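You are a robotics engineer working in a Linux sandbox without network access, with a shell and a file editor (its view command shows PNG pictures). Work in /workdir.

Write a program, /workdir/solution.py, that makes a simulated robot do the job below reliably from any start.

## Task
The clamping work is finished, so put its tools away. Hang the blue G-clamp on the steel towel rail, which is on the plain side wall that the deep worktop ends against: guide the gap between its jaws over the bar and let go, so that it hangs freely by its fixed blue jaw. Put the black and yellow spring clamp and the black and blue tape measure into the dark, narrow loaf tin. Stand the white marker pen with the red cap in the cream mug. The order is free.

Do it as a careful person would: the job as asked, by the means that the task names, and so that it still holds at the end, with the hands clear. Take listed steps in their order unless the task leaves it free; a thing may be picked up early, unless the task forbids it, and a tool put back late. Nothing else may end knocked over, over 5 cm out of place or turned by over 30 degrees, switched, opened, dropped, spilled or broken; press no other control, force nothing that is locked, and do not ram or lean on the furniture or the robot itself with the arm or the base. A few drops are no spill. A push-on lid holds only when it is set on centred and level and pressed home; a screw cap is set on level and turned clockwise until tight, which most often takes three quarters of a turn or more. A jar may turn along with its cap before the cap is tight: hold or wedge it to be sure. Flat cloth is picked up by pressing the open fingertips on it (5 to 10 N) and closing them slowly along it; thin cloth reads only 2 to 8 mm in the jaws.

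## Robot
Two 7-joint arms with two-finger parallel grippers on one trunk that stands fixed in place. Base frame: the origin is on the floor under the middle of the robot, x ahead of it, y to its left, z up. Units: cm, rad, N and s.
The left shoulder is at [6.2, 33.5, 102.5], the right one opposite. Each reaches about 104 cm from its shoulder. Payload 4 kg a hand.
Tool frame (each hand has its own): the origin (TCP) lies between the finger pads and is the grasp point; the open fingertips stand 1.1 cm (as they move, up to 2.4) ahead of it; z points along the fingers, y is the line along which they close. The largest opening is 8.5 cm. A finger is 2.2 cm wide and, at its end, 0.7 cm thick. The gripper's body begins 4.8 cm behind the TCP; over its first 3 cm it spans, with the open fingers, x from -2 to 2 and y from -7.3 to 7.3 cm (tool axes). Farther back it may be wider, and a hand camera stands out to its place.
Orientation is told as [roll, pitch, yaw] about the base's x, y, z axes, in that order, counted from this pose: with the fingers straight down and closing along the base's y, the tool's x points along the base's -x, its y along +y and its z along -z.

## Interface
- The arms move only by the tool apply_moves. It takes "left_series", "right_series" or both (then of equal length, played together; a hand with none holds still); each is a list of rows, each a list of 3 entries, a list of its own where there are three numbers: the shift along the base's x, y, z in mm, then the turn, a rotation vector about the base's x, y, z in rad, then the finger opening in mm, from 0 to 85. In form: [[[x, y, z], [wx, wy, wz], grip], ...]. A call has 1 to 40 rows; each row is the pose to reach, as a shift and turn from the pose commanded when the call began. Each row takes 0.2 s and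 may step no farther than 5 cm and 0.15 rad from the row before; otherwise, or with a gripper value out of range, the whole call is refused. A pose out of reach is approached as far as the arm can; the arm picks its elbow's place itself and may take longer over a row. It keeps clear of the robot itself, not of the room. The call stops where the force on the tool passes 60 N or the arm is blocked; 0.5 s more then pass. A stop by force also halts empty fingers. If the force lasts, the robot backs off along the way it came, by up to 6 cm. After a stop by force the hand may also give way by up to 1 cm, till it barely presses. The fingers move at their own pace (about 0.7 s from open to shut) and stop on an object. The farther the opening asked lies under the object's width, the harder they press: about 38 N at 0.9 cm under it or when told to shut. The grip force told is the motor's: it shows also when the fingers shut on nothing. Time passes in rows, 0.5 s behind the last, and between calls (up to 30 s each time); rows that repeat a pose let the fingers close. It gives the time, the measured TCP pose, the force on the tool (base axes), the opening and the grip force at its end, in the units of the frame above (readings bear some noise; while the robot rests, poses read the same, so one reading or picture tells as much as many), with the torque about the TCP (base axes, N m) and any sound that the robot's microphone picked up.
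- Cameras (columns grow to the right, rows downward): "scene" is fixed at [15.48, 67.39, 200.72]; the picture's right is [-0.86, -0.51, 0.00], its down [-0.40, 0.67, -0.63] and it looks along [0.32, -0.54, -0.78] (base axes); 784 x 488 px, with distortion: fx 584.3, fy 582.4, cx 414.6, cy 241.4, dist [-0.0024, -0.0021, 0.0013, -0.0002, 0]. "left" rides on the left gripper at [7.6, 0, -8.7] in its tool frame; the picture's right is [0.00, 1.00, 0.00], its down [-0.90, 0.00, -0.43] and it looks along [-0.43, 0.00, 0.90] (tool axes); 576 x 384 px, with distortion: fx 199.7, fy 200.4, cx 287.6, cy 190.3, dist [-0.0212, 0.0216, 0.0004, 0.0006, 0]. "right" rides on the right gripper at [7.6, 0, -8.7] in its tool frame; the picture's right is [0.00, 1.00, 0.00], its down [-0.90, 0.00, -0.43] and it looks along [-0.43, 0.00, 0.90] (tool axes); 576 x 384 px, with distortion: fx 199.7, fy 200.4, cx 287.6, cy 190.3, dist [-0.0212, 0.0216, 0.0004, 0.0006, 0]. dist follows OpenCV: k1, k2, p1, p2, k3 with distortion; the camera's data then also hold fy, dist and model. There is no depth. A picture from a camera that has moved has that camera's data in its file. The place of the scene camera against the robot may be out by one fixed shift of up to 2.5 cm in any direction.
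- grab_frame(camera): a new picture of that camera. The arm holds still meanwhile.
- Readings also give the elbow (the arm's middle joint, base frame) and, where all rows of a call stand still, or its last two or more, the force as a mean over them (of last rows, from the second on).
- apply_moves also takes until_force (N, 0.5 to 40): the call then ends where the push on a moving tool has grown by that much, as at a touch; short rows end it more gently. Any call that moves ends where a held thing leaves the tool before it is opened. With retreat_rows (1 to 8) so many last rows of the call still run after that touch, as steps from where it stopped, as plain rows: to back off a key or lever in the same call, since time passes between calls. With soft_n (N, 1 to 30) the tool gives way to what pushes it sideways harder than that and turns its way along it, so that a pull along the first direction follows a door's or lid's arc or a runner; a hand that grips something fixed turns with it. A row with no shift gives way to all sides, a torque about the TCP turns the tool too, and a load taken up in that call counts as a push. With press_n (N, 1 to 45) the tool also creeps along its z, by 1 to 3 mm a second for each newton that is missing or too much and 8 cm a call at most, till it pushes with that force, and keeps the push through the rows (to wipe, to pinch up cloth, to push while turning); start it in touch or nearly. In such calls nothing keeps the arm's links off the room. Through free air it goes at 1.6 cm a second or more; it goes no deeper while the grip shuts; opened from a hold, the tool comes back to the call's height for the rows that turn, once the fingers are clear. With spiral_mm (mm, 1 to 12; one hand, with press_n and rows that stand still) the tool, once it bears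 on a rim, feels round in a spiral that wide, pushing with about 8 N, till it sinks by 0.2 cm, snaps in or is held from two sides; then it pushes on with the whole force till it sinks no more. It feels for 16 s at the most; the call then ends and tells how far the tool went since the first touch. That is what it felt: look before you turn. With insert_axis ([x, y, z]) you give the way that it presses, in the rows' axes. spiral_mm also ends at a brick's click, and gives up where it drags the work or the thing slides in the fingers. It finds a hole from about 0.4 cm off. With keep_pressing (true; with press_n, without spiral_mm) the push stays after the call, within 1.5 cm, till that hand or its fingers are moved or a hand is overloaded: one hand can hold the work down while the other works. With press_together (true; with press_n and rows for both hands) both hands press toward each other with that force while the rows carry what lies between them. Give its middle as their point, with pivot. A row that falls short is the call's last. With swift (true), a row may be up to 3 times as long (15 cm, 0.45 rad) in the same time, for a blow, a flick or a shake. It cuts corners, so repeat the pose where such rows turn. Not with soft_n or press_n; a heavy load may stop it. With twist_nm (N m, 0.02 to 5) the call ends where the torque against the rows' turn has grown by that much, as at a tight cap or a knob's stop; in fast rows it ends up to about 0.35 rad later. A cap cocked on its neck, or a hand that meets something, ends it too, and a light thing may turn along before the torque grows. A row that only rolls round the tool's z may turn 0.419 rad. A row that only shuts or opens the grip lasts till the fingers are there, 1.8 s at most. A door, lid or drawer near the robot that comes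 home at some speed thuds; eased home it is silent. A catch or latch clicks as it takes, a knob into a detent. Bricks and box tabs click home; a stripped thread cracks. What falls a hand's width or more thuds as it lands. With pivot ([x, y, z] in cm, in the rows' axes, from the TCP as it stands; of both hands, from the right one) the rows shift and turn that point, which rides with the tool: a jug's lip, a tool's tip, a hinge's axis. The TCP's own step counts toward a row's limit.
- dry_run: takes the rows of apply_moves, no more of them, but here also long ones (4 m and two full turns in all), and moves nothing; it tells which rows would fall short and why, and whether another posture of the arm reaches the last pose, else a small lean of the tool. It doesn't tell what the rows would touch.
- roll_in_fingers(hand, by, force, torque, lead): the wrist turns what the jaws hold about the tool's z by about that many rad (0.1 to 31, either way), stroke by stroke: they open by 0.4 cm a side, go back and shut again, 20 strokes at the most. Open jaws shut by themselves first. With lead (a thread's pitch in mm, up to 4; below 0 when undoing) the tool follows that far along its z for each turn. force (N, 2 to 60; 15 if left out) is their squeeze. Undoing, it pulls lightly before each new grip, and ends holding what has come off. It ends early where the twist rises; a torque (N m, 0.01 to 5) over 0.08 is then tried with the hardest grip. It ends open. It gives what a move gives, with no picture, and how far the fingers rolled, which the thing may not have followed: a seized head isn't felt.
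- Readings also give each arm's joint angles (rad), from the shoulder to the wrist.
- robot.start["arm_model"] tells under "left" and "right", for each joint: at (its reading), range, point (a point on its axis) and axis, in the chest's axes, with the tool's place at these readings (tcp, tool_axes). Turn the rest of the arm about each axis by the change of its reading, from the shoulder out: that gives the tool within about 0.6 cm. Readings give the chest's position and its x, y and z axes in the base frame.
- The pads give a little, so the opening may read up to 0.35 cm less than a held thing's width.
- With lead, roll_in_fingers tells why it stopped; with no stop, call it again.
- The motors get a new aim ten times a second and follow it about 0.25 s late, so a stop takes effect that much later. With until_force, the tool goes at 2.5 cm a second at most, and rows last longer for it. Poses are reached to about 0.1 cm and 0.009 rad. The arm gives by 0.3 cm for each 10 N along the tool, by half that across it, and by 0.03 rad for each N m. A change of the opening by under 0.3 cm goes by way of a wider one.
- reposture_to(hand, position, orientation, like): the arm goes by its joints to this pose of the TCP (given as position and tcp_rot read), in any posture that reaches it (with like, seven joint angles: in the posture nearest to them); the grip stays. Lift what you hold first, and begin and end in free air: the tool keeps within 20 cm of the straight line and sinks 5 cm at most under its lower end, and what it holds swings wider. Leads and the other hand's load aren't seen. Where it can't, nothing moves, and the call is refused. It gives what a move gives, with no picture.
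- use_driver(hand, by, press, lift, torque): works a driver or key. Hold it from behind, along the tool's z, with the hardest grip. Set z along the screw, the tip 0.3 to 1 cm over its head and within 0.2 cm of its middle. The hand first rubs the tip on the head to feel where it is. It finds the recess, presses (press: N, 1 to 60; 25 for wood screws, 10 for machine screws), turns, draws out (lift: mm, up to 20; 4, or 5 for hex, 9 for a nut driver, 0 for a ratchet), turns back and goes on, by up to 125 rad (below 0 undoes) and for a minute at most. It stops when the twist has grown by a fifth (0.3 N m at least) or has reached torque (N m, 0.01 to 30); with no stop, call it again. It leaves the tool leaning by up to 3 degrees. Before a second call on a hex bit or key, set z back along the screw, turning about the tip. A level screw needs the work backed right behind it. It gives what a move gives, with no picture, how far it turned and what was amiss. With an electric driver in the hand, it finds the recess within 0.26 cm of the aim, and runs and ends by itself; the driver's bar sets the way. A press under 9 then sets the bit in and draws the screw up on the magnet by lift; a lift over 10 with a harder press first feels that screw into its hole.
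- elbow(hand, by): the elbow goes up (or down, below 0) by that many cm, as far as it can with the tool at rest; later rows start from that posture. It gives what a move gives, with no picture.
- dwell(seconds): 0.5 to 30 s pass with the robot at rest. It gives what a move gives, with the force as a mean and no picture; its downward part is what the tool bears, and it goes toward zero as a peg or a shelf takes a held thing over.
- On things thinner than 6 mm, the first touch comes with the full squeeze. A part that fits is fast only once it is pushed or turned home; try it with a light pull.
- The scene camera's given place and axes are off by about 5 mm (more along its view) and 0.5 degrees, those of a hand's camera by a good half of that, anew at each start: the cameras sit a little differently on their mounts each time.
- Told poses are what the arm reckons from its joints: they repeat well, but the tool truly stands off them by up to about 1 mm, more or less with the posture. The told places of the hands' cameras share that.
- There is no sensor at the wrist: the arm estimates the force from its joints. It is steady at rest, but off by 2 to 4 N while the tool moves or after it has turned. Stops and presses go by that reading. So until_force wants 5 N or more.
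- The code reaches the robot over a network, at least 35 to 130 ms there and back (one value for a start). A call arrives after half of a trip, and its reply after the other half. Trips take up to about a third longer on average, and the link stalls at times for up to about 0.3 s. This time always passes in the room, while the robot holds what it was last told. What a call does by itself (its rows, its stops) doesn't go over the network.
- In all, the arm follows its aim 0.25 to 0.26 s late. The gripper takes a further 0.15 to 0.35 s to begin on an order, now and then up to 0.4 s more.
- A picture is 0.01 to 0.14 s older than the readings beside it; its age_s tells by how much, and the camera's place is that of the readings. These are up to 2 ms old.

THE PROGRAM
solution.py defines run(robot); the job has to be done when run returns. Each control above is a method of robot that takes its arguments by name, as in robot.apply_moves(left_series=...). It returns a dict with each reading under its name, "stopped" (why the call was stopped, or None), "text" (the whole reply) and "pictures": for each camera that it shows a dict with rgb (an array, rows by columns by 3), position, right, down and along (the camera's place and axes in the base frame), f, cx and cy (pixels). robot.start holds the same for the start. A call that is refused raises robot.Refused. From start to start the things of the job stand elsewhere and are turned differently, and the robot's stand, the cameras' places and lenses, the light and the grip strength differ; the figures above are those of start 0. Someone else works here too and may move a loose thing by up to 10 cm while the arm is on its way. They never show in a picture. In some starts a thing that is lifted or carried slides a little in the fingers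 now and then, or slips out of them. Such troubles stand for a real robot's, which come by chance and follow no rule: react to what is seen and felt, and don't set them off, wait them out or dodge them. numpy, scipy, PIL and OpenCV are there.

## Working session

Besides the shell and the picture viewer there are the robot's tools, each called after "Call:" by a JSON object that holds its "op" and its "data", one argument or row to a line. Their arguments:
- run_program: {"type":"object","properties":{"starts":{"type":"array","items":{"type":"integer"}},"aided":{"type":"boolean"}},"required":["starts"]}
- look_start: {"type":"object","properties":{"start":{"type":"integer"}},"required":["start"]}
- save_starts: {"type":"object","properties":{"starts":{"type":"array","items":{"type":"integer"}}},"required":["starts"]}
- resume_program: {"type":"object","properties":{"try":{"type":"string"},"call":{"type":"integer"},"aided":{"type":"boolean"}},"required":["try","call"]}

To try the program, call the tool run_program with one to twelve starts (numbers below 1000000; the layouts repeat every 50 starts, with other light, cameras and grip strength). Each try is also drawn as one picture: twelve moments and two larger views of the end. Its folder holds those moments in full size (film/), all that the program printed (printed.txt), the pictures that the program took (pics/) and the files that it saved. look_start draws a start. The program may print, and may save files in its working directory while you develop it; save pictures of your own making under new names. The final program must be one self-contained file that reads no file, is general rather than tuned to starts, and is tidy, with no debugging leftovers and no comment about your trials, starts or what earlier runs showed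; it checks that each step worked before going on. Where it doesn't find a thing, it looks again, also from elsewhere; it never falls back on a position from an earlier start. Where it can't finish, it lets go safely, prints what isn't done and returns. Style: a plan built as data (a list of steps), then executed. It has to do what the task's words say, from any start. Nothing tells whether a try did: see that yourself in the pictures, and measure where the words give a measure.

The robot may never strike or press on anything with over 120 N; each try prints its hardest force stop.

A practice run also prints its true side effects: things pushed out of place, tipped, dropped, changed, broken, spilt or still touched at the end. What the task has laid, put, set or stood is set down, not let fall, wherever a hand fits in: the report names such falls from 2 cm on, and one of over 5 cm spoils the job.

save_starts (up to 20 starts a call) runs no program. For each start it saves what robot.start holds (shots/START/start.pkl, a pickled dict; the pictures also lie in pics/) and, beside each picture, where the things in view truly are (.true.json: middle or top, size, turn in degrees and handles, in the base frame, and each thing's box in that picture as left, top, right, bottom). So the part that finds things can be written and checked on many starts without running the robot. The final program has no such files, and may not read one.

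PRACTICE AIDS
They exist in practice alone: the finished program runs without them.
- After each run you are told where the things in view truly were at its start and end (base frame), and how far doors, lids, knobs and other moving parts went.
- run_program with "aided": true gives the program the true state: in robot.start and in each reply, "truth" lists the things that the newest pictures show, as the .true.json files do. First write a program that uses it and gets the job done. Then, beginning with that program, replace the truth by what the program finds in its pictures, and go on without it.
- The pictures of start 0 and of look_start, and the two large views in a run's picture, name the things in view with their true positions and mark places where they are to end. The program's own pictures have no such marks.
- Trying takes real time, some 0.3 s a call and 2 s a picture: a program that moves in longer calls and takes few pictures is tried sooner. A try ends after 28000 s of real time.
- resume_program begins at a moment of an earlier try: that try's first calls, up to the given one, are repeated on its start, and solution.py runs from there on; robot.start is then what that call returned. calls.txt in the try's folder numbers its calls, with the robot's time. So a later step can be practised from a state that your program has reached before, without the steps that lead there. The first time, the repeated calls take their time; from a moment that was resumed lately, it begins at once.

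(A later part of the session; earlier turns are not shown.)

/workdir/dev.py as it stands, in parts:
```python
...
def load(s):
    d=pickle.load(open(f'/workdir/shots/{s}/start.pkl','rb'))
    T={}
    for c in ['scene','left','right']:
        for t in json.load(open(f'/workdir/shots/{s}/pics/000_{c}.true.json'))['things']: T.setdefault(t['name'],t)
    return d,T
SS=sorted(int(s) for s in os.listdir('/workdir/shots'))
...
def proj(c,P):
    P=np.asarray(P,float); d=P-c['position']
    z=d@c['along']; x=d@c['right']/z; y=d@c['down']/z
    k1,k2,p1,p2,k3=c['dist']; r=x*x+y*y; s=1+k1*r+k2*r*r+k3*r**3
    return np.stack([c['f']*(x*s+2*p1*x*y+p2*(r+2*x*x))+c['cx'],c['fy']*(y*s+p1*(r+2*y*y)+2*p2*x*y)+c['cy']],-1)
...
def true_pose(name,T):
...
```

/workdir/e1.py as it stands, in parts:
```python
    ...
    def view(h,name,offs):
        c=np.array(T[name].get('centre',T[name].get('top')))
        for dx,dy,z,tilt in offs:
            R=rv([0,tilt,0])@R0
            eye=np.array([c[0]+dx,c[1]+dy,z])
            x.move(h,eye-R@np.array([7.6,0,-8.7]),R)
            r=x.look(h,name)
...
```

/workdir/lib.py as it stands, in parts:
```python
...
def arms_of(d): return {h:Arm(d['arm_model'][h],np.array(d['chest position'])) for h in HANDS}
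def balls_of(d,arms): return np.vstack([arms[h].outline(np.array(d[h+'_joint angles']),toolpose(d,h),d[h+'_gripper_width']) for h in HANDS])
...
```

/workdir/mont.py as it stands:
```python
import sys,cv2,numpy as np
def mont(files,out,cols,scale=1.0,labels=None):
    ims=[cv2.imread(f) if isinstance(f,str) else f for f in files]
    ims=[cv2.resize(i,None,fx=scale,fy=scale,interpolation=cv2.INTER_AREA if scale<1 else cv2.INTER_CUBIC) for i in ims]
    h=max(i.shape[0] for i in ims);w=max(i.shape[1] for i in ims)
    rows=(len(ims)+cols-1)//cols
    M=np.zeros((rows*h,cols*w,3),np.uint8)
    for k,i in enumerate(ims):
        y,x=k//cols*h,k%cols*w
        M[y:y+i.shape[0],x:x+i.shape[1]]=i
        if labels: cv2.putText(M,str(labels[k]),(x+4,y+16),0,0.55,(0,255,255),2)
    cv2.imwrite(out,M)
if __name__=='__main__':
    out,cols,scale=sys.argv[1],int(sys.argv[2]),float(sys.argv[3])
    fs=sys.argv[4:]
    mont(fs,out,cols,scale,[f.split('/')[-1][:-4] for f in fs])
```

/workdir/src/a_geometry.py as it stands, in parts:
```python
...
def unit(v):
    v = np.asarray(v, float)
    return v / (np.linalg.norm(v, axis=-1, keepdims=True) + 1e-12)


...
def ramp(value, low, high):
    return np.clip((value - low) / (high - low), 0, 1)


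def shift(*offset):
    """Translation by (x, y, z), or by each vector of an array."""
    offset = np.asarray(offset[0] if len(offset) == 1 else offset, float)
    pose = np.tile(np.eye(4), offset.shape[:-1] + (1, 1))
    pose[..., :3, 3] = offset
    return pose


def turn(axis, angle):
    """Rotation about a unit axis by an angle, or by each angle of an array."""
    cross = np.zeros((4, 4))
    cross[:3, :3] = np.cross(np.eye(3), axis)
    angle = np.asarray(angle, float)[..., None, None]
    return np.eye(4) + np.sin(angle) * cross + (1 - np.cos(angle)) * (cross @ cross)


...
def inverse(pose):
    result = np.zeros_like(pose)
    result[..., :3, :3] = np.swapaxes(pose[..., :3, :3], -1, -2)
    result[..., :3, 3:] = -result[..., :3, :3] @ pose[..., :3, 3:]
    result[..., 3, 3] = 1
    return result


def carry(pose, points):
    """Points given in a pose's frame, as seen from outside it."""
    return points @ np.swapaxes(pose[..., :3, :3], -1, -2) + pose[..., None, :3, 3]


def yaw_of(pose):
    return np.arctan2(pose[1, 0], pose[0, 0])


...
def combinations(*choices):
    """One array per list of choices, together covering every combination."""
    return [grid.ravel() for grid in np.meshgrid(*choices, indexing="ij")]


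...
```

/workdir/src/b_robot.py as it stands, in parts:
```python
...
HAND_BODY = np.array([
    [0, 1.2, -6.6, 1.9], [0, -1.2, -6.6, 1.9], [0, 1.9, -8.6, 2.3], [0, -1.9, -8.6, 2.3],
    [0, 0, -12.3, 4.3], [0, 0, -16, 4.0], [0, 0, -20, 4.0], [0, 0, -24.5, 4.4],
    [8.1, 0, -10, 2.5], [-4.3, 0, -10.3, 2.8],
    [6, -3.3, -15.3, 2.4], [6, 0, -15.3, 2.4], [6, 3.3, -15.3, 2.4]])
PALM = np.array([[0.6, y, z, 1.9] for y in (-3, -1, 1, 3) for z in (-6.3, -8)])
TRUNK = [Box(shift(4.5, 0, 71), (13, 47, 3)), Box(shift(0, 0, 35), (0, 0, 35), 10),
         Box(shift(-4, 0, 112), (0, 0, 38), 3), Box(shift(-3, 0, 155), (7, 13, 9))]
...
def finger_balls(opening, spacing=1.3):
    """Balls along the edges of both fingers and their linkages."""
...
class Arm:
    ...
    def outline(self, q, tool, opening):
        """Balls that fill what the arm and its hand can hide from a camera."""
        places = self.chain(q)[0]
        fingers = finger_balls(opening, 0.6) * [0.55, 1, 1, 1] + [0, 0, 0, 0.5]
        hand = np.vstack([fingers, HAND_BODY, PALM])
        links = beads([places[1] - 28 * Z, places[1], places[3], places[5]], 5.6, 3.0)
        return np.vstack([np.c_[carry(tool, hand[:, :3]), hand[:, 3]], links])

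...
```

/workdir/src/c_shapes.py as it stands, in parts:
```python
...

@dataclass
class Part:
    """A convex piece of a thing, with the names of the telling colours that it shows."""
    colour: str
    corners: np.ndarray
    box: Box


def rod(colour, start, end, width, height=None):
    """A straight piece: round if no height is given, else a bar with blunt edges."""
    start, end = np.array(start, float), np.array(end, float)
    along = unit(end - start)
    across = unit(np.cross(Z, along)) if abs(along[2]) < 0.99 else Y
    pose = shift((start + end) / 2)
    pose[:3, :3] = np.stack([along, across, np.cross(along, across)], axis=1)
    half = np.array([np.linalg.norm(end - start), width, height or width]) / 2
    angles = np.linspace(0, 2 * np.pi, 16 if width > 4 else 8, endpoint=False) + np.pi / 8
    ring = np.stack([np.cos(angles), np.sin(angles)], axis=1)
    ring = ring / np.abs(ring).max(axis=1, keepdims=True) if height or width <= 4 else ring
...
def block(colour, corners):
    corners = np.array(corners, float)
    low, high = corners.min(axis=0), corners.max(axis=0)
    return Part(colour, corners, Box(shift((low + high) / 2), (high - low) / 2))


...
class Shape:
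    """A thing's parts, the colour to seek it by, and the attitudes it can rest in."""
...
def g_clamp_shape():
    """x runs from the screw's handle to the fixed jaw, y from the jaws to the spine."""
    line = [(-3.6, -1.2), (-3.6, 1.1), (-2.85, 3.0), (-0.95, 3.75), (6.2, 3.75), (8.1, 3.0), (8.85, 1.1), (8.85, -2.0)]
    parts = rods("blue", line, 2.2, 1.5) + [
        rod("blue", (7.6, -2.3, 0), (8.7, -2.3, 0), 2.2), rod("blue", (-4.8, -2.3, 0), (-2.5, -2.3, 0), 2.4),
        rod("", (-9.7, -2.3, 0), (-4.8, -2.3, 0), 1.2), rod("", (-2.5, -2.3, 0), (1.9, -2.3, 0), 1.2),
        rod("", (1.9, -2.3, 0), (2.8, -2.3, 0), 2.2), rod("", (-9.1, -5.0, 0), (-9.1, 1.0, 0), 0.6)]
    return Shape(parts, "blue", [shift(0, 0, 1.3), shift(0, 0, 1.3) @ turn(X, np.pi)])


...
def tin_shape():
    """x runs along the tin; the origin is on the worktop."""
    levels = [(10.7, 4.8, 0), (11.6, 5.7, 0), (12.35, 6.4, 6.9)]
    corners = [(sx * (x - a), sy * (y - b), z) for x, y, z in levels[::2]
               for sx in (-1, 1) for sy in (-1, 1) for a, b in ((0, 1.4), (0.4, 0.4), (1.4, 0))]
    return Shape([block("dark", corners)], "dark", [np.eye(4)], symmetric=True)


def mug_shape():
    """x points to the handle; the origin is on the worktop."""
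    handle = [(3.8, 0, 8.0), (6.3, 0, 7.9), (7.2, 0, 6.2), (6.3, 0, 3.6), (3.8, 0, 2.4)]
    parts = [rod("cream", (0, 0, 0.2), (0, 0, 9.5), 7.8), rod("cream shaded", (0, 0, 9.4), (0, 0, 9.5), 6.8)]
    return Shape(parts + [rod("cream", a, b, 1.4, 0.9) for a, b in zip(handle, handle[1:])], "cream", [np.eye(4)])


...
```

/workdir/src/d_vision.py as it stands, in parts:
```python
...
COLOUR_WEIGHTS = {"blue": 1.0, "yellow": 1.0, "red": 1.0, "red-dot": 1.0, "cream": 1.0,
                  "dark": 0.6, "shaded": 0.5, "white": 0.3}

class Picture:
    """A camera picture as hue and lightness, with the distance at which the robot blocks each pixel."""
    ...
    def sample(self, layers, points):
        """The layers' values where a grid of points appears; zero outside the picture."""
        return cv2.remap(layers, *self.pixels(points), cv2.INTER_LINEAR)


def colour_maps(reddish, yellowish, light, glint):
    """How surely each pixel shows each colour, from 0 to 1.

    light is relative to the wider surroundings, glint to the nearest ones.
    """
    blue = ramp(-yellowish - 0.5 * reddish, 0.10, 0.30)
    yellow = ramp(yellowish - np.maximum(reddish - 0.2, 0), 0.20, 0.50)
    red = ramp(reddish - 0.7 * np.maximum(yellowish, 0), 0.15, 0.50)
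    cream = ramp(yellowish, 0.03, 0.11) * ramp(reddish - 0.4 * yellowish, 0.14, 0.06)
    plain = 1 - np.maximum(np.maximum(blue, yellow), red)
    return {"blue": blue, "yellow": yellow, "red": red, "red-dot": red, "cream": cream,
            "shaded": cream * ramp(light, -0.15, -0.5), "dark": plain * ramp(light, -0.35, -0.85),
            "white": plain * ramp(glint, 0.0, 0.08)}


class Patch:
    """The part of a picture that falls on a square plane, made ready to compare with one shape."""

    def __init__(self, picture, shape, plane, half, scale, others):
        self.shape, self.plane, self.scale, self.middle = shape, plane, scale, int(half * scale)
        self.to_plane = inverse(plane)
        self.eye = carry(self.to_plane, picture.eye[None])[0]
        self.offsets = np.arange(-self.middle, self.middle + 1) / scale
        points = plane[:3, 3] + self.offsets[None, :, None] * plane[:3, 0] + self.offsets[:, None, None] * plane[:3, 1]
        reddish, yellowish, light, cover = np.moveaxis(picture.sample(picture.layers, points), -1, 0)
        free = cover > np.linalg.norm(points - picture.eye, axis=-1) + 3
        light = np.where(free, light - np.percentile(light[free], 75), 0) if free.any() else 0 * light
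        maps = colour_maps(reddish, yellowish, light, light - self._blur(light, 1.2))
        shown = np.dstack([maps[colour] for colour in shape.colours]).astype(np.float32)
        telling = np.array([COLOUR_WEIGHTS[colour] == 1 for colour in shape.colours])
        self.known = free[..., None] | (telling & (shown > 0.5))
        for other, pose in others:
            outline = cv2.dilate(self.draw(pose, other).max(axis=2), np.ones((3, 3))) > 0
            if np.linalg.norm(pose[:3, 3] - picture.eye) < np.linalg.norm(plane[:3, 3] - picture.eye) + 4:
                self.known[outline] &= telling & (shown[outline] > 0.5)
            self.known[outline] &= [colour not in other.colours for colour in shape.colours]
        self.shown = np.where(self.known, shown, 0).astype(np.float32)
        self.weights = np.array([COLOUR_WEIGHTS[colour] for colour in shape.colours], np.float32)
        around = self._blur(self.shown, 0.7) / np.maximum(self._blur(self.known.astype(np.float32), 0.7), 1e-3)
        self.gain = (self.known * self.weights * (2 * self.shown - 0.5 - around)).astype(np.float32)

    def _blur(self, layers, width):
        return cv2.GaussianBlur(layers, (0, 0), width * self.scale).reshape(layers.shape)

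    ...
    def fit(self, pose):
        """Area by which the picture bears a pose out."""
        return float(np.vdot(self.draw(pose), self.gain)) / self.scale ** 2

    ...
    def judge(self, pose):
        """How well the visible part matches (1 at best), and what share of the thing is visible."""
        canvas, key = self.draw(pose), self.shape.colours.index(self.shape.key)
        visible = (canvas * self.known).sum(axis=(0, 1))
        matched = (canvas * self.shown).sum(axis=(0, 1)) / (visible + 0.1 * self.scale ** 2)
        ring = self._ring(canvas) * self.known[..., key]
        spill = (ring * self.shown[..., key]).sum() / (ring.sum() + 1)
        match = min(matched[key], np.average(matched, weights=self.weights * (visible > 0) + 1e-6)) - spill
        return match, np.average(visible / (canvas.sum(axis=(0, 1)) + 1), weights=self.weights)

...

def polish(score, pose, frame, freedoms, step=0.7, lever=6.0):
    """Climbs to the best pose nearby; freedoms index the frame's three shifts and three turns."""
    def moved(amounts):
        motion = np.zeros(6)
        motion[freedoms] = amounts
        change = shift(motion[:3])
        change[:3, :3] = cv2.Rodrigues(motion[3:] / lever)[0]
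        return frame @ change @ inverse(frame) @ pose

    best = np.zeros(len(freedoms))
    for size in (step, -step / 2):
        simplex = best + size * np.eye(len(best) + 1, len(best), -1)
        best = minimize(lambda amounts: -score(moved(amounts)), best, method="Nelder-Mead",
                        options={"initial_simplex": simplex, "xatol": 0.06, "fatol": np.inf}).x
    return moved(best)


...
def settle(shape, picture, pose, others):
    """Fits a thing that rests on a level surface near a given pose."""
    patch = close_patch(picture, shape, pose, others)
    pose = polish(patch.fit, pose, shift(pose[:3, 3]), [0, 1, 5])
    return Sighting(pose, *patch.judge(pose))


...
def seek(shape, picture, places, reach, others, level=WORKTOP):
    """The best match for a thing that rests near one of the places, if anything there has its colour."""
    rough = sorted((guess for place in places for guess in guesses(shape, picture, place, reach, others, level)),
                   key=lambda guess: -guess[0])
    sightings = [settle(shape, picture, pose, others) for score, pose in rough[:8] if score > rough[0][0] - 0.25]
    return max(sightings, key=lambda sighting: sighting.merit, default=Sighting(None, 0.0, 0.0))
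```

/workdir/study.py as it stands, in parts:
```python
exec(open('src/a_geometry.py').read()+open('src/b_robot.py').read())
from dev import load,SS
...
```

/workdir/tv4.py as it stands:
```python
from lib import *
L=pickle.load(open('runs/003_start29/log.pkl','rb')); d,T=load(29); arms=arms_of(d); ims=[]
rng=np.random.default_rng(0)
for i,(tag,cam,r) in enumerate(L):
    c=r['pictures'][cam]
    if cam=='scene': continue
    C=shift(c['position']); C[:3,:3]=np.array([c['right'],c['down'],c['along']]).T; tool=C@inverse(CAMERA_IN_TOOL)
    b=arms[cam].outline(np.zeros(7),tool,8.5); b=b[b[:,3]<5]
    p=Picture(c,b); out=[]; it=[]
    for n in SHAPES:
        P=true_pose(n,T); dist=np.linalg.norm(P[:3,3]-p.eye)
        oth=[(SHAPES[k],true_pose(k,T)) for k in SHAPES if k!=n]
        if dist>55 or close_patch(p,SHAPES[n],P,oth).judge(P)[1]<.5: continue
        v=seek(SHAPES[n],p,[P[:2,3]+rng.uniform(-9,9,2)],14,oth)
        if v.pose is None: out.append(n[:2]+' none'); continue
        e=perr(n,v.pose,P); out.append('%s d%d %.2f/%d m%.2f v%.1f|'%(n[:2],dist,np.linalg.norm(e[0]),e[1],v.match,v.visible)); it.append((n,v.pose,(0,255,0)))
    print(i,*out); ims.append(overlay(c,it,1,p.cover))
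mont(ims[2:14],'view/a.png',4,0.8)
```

View /workdir/view/a.png

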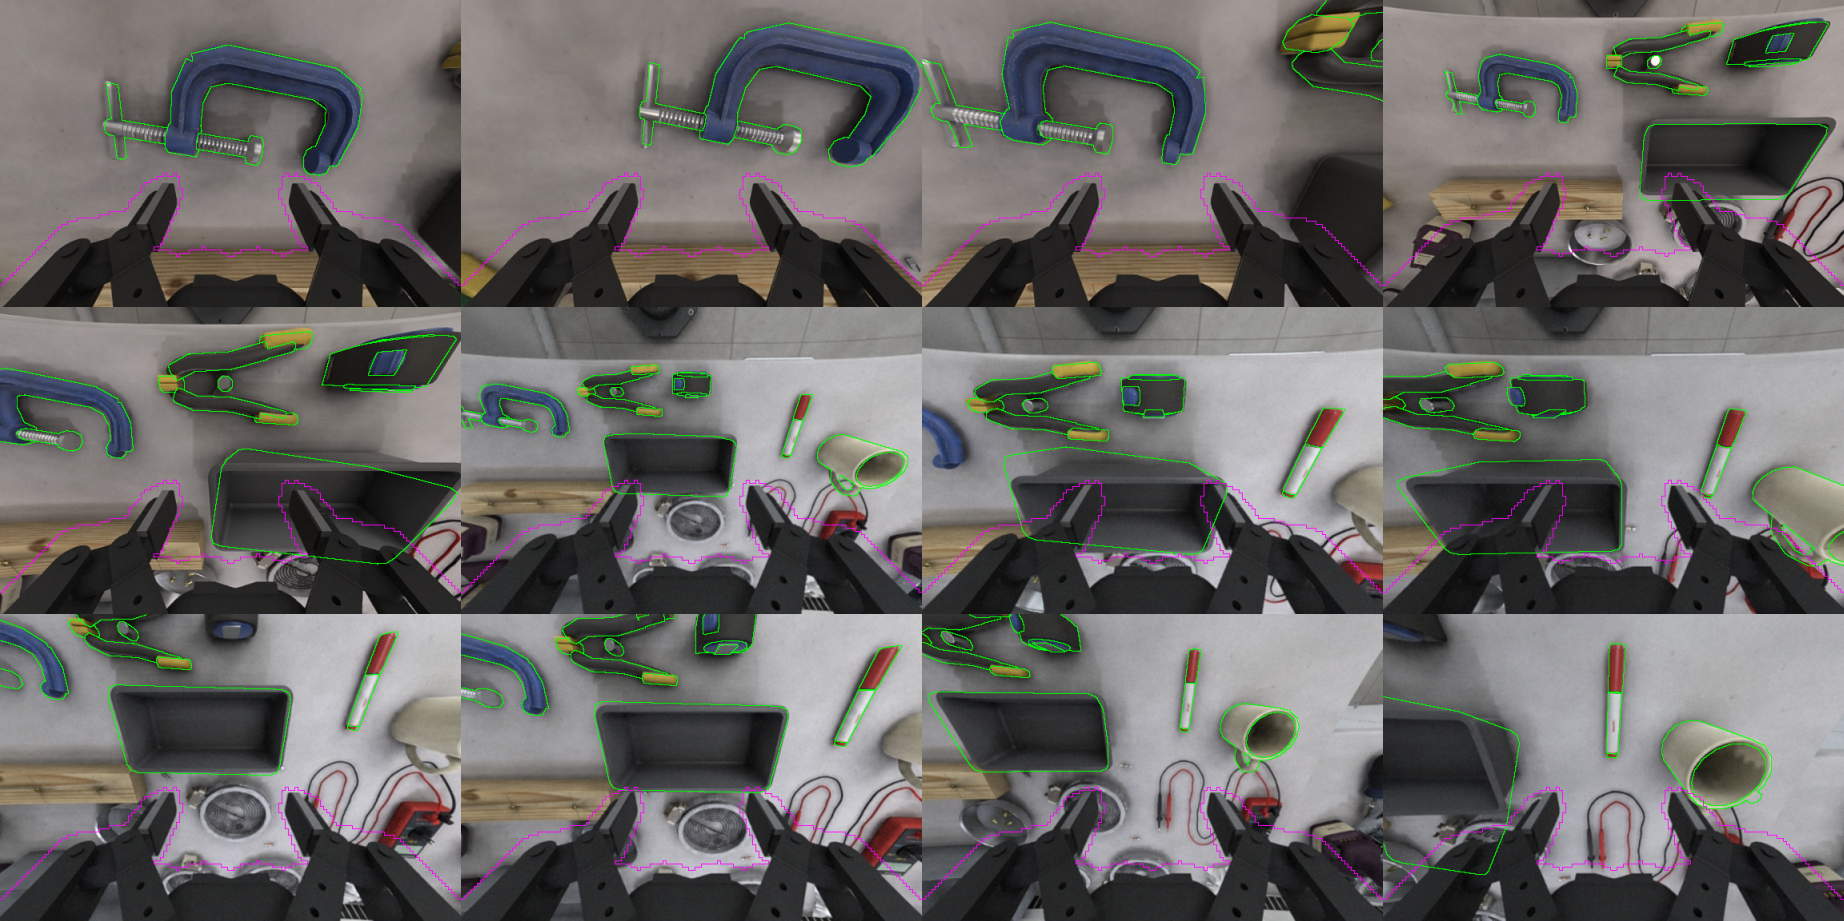

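```bash
cd /workdir && python - <<'E'
s=open('src/d_vision.py').read()
s=s.replace('''"dark": 0.6, "shaded": 0.5,''','''"dark": 0.6, "hollow": 0.6, "shaded": 0.5,''')
s=s.replace('''    return {"blue": blue''','''    dark = plain * ramp(light, -0.35, -0.85)
    return {"blue": blue''').replace('''"dark": plain * ramp(light, -0.35, -0.85),''','''"dark": dark, "hollow": dark,''')
a=s.index('        around = self._blur'); b=s.index('    def _blur')
s=s[:a]+'''        by_light = [colour in ("dark", "hollow") for colour in shape.colours]
        relief = (np.where(by_light, -3 * light[..., None], self.shown) * self.known).astype(np.float32)
        relief -= self._blur(relief, 0.6) / np.maximum(self._blur(self.known.astype(np.float32), 0.6), 1e-3)
        self.gain = (self.known * self.weights * (self.shown - 0.5 + relief)).astype(np.float32)

'''+s[b:]
s=s.replace('''[colour not in other.colours for colour in shape.colours]''','''[colour.replace("hollow", "dark") not in other.colours for colour in shape.colours]''')
open('src/d_vision.py','w').write(s)
s=open('src/c_shapes.py').read()
a=s.index('    levels = [(10.7'); b=s.index('def mug_shape')
s=s[:a]+'''    def outline(x, y, z):
        return [(sx * (x - a), sy * (y - b), z) for sx in (-1, 1) for sy in (-1, 1) for a, b in ((0, 1), (0.3, 0.3), (1, 0))]

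    parts = [block("dark", outline(10.7, 4.8, 0) + outline(12.35, 6.4, 6.9)), block("dark hollow", outline(11.6, 5.65, 7))]
    return Shape(parts, "dark", [np.eye(4)], symmetric=True)


'''+s[b:]
open('src/c_shapes.py','w').write(s)
s=open('src/b_robot.py').read()
s=s.replace('''        fingers = finger_balls(opening, 0.6) * [0.55, 1, 1, 1] + [0, 0, 0, 0.5]
        hand = np.vstack([fingers, HAND_BODY, PALM])''','''        fingers = finger_balls(opening, 0.6) * [0.55, 1, 1, 0.55] + [0, 0, 0, 0.55]
        hand = np.vstack([fingers, HAND_BODY])''').replace("PALM = np.array([[0.6, y, z, 1.9] for y in (-3, -1, 1, 3) for z in (-6.3, -8)])\n","")
open('src/b_robot.py','w').write(s)
E
python tv4.py | grep -o '^[0-9]* \|\(lo\|sp\|ta\) [^|]*|' | tr '\n' ' '; python tv1.py
```

```text
0  sp d34 0.12/0 m0.78 v0.8| lo d43 6.78/56 m0.65 v1.0| 1  2  3  4  sp d20 0.98/8 m0.90 v0.6| 5  sp d27 0.23/0 m0.79 v1.0| ta d32 0.27/0 m0.81 v1.0| lo d34 0.35/0 m0.76 v0.9| 6  sp d19 0.19/0 m0.84 v1.0| ta d22 0.22/0 m0.90 v1.0| lo d26 0.29/0 m0.64 v0.8| 7  sp d36 0.32/0 m0.81 v1.0| ta d31 0.14/0 m0.54 v1.0| lo d38 0.18/0 m0.78 v1.0| 8  sp d25 0.22/0 m0.81 v1.0| ta d18 0.06/0 m0.72 v1.0| lo d27 3.22/24 m0.64 v0.8| 9  sp d29 0.21/0 m0.75 v0.9| ta d20 0.03/1 m0.70 v1.0| lo d29 0.17/0 m0.61 v0.8| 10  sp d33 0.34/0 m0.82 v0.6| lo d31 0.24/0 m0.76 v1.0| 11  sp d29 0.35/0 m0.80 v0.8| ta d25 0.27/0 m0.86 v0.9| lo d29 0.25/0 m0.77 v1.0| 12  sp d44 0.25/0 m0.71 v0.6| ta d34 0.32/0 m0.79 v0.9| lo d39 0.26/0 m0.75 v1.0| 13  lo d36 6.84/56 m0.69 v0.9| 14  lo d41 9.16/84 m0.63 v0.9| 15  lo d41 10.44/78 m0.66 v0.9| 16  lo d50 4.89/40 m0.64 v0.9| 6 10.0s ma 8.2/116 m0.47 v0.5|
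7 9.4s ta 3.5/118 m0.50 v0.8|
8 8.2s mu 0.2/151 m0.89 v1.0| sp 3.9/29 m0.39 v1.0|
27 10.6s G- 4.6/180 m0.84 v1.0|
G-clamp [0.81 0.84 0.88 0.93]
mug [0.83 0.85 0.89 0.92]
spring clamp [0.39 0.53 0.75 0.9 ]
tape measure [0.44 0.64 0.77 0.89]
loaf tin [0.59 0.7  0.81 0.88]
marker pen [0.3  0.63 0.72 0.85]
```

View /workdir/view/a.png

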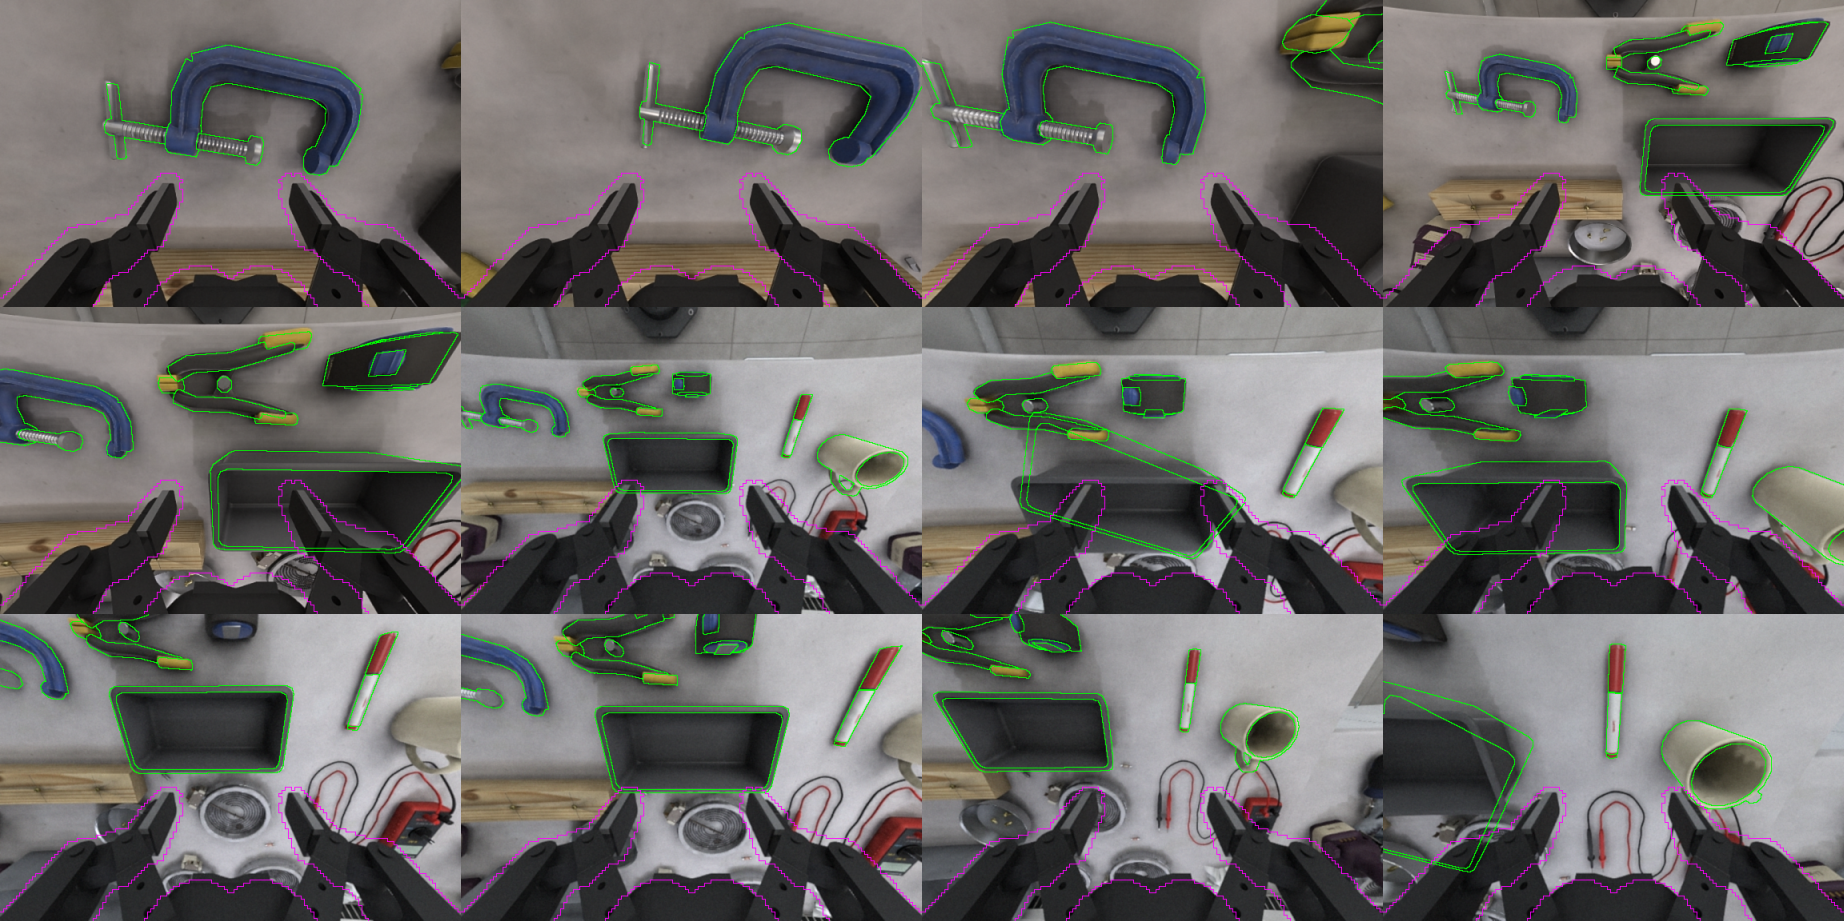

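```bash
cd /workdir && python - <<'E'
s=open('src/d_vision.py').read()
s=s.replace('''"shaded": 0.5,''','''"shaded": 0.5, "steel": 0.4,''')
s=s.replace('''def colour_maps(reddish, yellowish, light, glint):''','''def colour_maps(reddish, yellowish, light, glint, sparkle):''').replace('''    light is relative to the wider surroundings, glint to the nearest ones.
''','''    light is relative to the wider surroundings and glint to the nearest ones; sparkle is fine contrast.
''')
s=s.replace('''"white": plain * ramp(glint, 0.0, 0.08)}''','''"white": plain * ramp(glint, 0.0, 0.08), "steel": plain * ramp(sparkle, 0.015, 0.06)}''')
s=s.replace('''light - self._blur(light, 1.2))''','''light - self._blur(light, 1.2),
                           self._blur(abs(light - self._blur(light, 0.4)), 0.25))''')
s=s.replace('''        """How well the visible part matches (1 at best), and what share of the thing is visible."""''','''        """The sighting of the thing at a pose."""''')
s=s.replace('''        return match, np.average(visible / (canvas.sum(axis=(0, 1)) + 1), weights=self.weights)''','''        areas = canvas.sum(axis=(0, 1)) + 1
        return Sighting(pose, match, np.average(visible / areas, weights=self.weights),
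                        np.vdot(canvas, self.gain) / (areas @ self.weights))''')
a=s.index('@dataclass\nclass Sighting'); b=s.index('def polish')
s=s[:a]+s[b:]
s=s.replace('''class Patch:''','''@dataclass
class Sighting:
    """match: how well the visible share of the thing has its colours; outline: how well its edges fit."""
    pose: np.ndarray = None
    match: float = 0.0
    visible: float = 0.0
    outline: float = 0.0

    @property
    def merit(self):
        return self.match * self.visible + min(self.match, 0.15) * (1 - self.visible)

    @property
    def rank(self):
        return self.merit + self.outline


class Patch:''')
s=s.replace('''    pose = polish(patch.fit, pose, shift(pose[:3, 3]), [0, 1, 5])
    return Sighting(pose, *patch.judge(pose))''','''    return patch.judge(polish(patch.fit, pose, shift(pose[:3, 3]), [0, 1, 5]))''')
s=s.replace("key=lambda sighting: sighting.merit, default=Sighting(None, 0.0, 0.0))","key=lambda sighting: sighting.rank, default=Sighting())")
open('src/d_vision.py','w').write(s)
s=open('src/c_shapes.py').read()
a=s.index('        rod("", (-9.7'); b=s.index('    return Shape(parts, "blue", [shift(0, 0, 1.3)')
s=s[:a]+s[a:b].replace('rod("",','rod("steel",')+s[b:]
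open('src/c_shapes.py','w').write(s)
E
sed -i 's/judge(P)\[1\]/judge(P).visible/' tv4.py; sed -i "s/m%.2f v%.1f|'%(n\[:2\],dist,np.linalg.norm(e\[0\]),e\[1\],v.match,v.visible)/m%.2f v%.1f o%.2f|'%(n[:2],dist,np.linalg.norm(e[0]),e[1],v.match,v.visible,v.outline)/" tv4.py
(python tv4.py | grep -o '^[0-9]* \|\(lo\|G-\) [^|]*|' | tr '\n' ' ') & python tv1.py > /tmp/o; wait; cat /tmp/o
```

```text
0  G- d26 0.03/0 m0.90 v1.0 o0.56| lo d43 6.78/56 m0.65 v1.0 o0.27| 1  G- d16 0.09/0 m0.90 v1.0 o0.55| 2  G- d13 0.13/0 m0.92 v1.0 o0.57| 3  G- d14 0.10/0 m0.91 v1.0 o0.57| 4  G- d14 0.07/0 m0.91 v1.0 o0.54| 5  G- d31 0.14/1 m0.91 v1.0 o0.56| lo d34 0.35/0 m0.76 v0.9 o0.40| 6  G- d30 0.21/0 m0.86 v0.8 o0.47| lo d26 0.29/0 m0.64 v0.8 o0.26| 7  G- d49 0.32/0 m0.84 v1.0 o0.51| lo d38 0.18/0 m0.78 v1.0 o0.45| 8  lo d27 3.22/24 m0.64 v0.8 o0.34| 9  lo d29 0.17/0 m0.61 v0.8 o0.35| 10  lo d31 0.26/0 m0.73 v1.0 o0.42| 11  G- d41 0.39/3 m0.83 v0.6 o0.31| lo d29 0.22/0 m0.74 v1.0 o0.41| 12  lo d39 0.22/0 m0.75 v1.0 o0.46| 13  lo d36 6.97/57 m0.70 v0.9 o0.30| 14  lo d41 9.35/84 m0.64 v0.9 o0.30| 15  lo d41 9.57/83 m0.63 v0.9 o0.26| 16  lo d50 0.82/7 m0.74 v0.7 o0.36| 6 8.1s ma 8.2/116 m0.47 v0.5|
7 9.5s ta 3.5/118 m0.50 v0.8|
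8 8.6s mu 0.2/151 m0.89 v1.0| sp 4.1/179 m0.33 v1.0|
G-clamp [0.72 0.82 0.87 0.91]
mug [0.83 0.85 0.89 0.92]
spring clamp [0.33 0.54 0.75 0.9 ]
tape measure [0.44 0.64 0.77 0.89]
loaf tin [0.59 0.7  0.81 0.88]
marker pen [0.3  0.63 0.72 0.85]
```

```bash
cd /workdir && cat > src/e_rail.py <<'E'


# ------------------------------------------------------------ the towel rail
# Its frame lies in the middle of the bar: x along it, y away from the wall, z up.

RAIL = "towel rail"
RAIL_HALF, RAIL_DEPTH, RAIL_RADIUS = 20.0, 8.5, 0.75
RAIL_HEIGHTS = np.arange(98, 127, 2.0)
RAIL_LINE = np.array([(x, 0, 0) for x in np.linspace(-19, 19, 13)]
                     + [(x, -y, 0) for x in (-RAIL_HALF, RAIL_HALF) for y in (1.5, 3, 4.5, 6, 7.5)])
RAIL_FLANKS = np.array([(x, y, z) for x in np.linspace(-13, 13, 5) for y, z in ((3, -3), (-3, 3))]
                       + [(x, y, 0) for x in (-27, 27) for y in (0, -3, -6)])


class RailView:
    """A picture's fine edges, to find a thin bar before a plain wall."""

    def __init__(self, picture):
        self.picture = picture
        smooth = cv2.GaussianBlur(picture.light, (0, 0), 0.8)
        slopes = [cv2.Sobel(smooth, cv2.CV_32F, dx, 1 - dx) / 8 for dx in (0, 1)]
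        edges = np.hypot(*[slope - cv2.GaussianBlur(slope, (0, 0), 4) for slope in slopes])
        self.free = cv2.erode((picture.cover > 900).astype(np.float32), np.ones((9, 9)))
        grain = np.percentile(edges[self.free > 0], 35)
        self.edges = np.tanh(np.maximum(edges - 1.5 * grain, 0) / 0.02).astype(np.float32)

    def blurred(self, width):
        return np.dstack([cv2.GaussianBlur(self.edges, (0, 0), width) * self.free, self.free])

    def support(self, layers, poses):
        """For each pose of the rail: edges along it less edges beside it."""
        line, flanks = (self.picture.sample(layers, carry(poses, points)) for points in (RAIL_LINE, RAIL_FLANKS))
        beside = flanks[..., 0].sum(axis=1) / (flanks[..., 1].sum(axis=1) + 0.1)
        return (np.sqrt(line[..., 0]) - np.sqrt(beside)[:, None] * line[..., 1]).mean(axis=1)

    def candidates(self):
        """Poses of the rail that would explain one of the picture's straight edges."""
        light = self.picture.light - cv2.GaussianBlur(self.picture.light, (0, 0), 8)
        segments = cv2.createLineSegmentDetector().detect(np.clip(128 + 500 * light, 0, 255).astype(np.uint8))[0]
        segments = np.zeros((0, 2, 2)) if segments is None else segments.reshape(-1, 2, 2)
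        column, row = segments.mean(axis=1).astype(int).T
        segments = segments[(self.free[row, column] > 0) & (np.linalg.norm(segments[:, 0] - segments[:, 1], axis=1) > 15)]
        index, height, slide = combinations(np.arange(len(segments)), RAIL_HEIGHTS, np.arange(-16, 17, 1.6))
        rays, eye = self.picture.rays(segments)[index], self.picture.eye
        travel = (height[:, None] - eye[2]) / rays[..., 2]
        ends = eye + rays * travel[..., None]
        length, along = np.linalg.norm(ends[:, 1] - ends[:, 0], axis=1), unit(ends[:, 1] - ends[:, 0])
        middle = ends.mean(axis=1) + slide[:, None] * along
        along *= -np.sign((np.cross(Z, along) * middle).sum(axis=1, keepdims=True))
        fits = (travel.min(axis=1) > 15) & (length > 6) & (length / 2 + abs(slide) < RAIL_HALF + 3)
        return shift(middle[fits]) @ turn(Z, np.arctan2(along[fits, 1], along[fits, 0]))


def find_rail(views, free_points):
    """The rail's pose and its support in each view; its wall must leave the free points in the room."""
    poses = np.concatenate([view.candidates() for view in views])
    poses = poses[(np.linalg.norm(poses[:, :2, 3], axis=1) < 135)
                  & (carry(inverse(poses), free_points)[..., 1].min(axis=1) > 0)]
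    if not len(poses):
        return None, [0.0]
    rough = [view.blurred(3.0) for view in views]
    scores = np.concatenate([sum(view.support(layers, batch) for view, layers in zip(views, rough))
                             for batch in np.array_split(poses, len(poses) // 20000 + 1)])
    results = []
    for _ in range(4):
        pose = poses[scores.argmax()]
        scores[np.linalg.norm(poses[:, :3, 3] - pose[:3, 3], axis=1) < 6] = -9
        results.append(fit_rail(views, pose))
    return max(results, key=lambda result: sum(result[1]))


def fit_rail(views, pose):
    for width in (4.0, 2.2):
        layers = [view.blurred(width) for view in views]

        def supports(pose):
            return [float(view.support(each, pose[None])[0]) for view, each in zip(views, layers)]

        pose = polish(lambda pose: sum(supports(pose)), pose, pose, [0, 1, 2, 5], step=width / 3, lever=RAIL_HALF)
    return pose, supports(pose)
E
cat > tr1.py <<'E'
from lib import *
for s in map(int,sys.argv[1:]) if len(sys.argv)>1 else SS:
    d,T=load(s); arms=arms_of(d); t0=time.time(); B=balls_of(d,arms); p=Picture(d['pictures']['scene'],B)
    free=np.vstack([B[:,:3][::12],[[4,47,74],[4,-47,74]]]+[true_pose(n,T)[:3,3] for n in SHAPES if true_pose(n,T) is not None])
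    v=RailView(p); P,sup=find_rail([v],free); Q=true_pose('towel rail',T); E=inverse(Q)@P
    Q2,s2=fit_rail([v],Q)
    print(s,E[:3,3].round(0),round(np.degrees(yaw_of(E))),'%.2f true %.2f'%(sup[0],s2[0]),end=' | ' if s%3!=2 else '\n')
    if len(sys.argv)>1:
        im=cv2.cvtColor((v.edges*v.free*255).astype(np.uint8),8)
        for u in proj(d['pictures']['scene'],carry(P,RAIL_LINE)): cv2.circle(im,tuple(u.astype(int)),2,(0,255,0),-1)
        cv2.imwrite(f'view/r{s}.png',im)
print(time.time()-t0)
E
python tr1.py
```

```text
0 [1. 6. 4.] 1 0.68 true 0.66 | 1 [3. 2. 4.] 6 0.65 true 0.64 | 2 [ 1.  1. -1.] 1 0.78 true 0.78
3 [1. 0. 1.] 0 0.67 true 0.67 | 4 [ 1. -1. -1.] 0 0.78 true 0.78 | 5 [2. 4. 4.] 4 0.77 true 0.77
6 [ 1. -0. -1.] 1 0.77 true 0.77 | 7 [1. 1. 1.] 1 0.64 true 0.64 | 8 [-0. -0. -1.] -1 0.60 true 0.60
9 [2. 4. 2.] 3 0.74 true 0.74 | 10 [-2. -1. -1.] 1 0.61 true 0.61 | 11 [-2.  1.  2.] 2 0.64 true 0.64
12 [-1. -3. -1.] 3 0.76 true 0.76 | 13 [1. 2. 1.] 3 0.70 true 0.70 | 14 [4. 6. 5.] 5 0.66 true 0.66
15 [-1. -0. -0.] 0 0.74 true 0.74 | 16 [ 1. -1. -1.] 1 0.68 true 0.68 | 17 [2. 2. 3.] 5 0.64 true 0.64
18 [ 1. -1. -1.] 1 0.66 true 0.66 | 19 [-2.  1. -3.] 1 0.77 true 0.77 | 20 [-0.  2.  1.] 2 0.79 true 0.79
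21 [ 1. -0. -0.] 0 0.71 true 0.71 | 22 [ 3.  0. -0.] 2 0.66 true 0.66 | 23 [ 3. -0.  0.] 4 0.68 true 0.68
24 [-0. -3.  0.] 2 0.69 true 0.68 | 25 [-2. -1.  1.] 0 0.83 true 0.83 | 26 [3. 3. 5.] 5 0.70 true 0.70
27 [-10. -21. -12.] 4 0.53 true 0.51 | 28 [3. 1. 2.] 5 0.68 true 0.68 | 29 [-2. -0.  1.] 2 0.61 true 0.61
30 [2. 6. 4.] 5 0.69 true 0.69 | 31 [-1. -2.  0.] 0 0.63 true 0.63 | 32 [-0. -1. -2.] 0 0.64 true 0.64
33 [-1.  1. -1.] 0 0.69 true 0.69 | 34 [1. 2. 0.] 3 0.72 true 0.71 | 35 [-0. -1.  1.] 1 0.64 true 0.64
36 [7. 6. 4.] 3 0.73 true 0.73 | 37 [-0. -2. -0.] 1 0.67 true 0.67 | 38 [ 0. -2. -1.] 0 0.64 true 0.63
39 [3. 5. 3.] 3 0.72 true 0.72 | 0.5099020004272461
```

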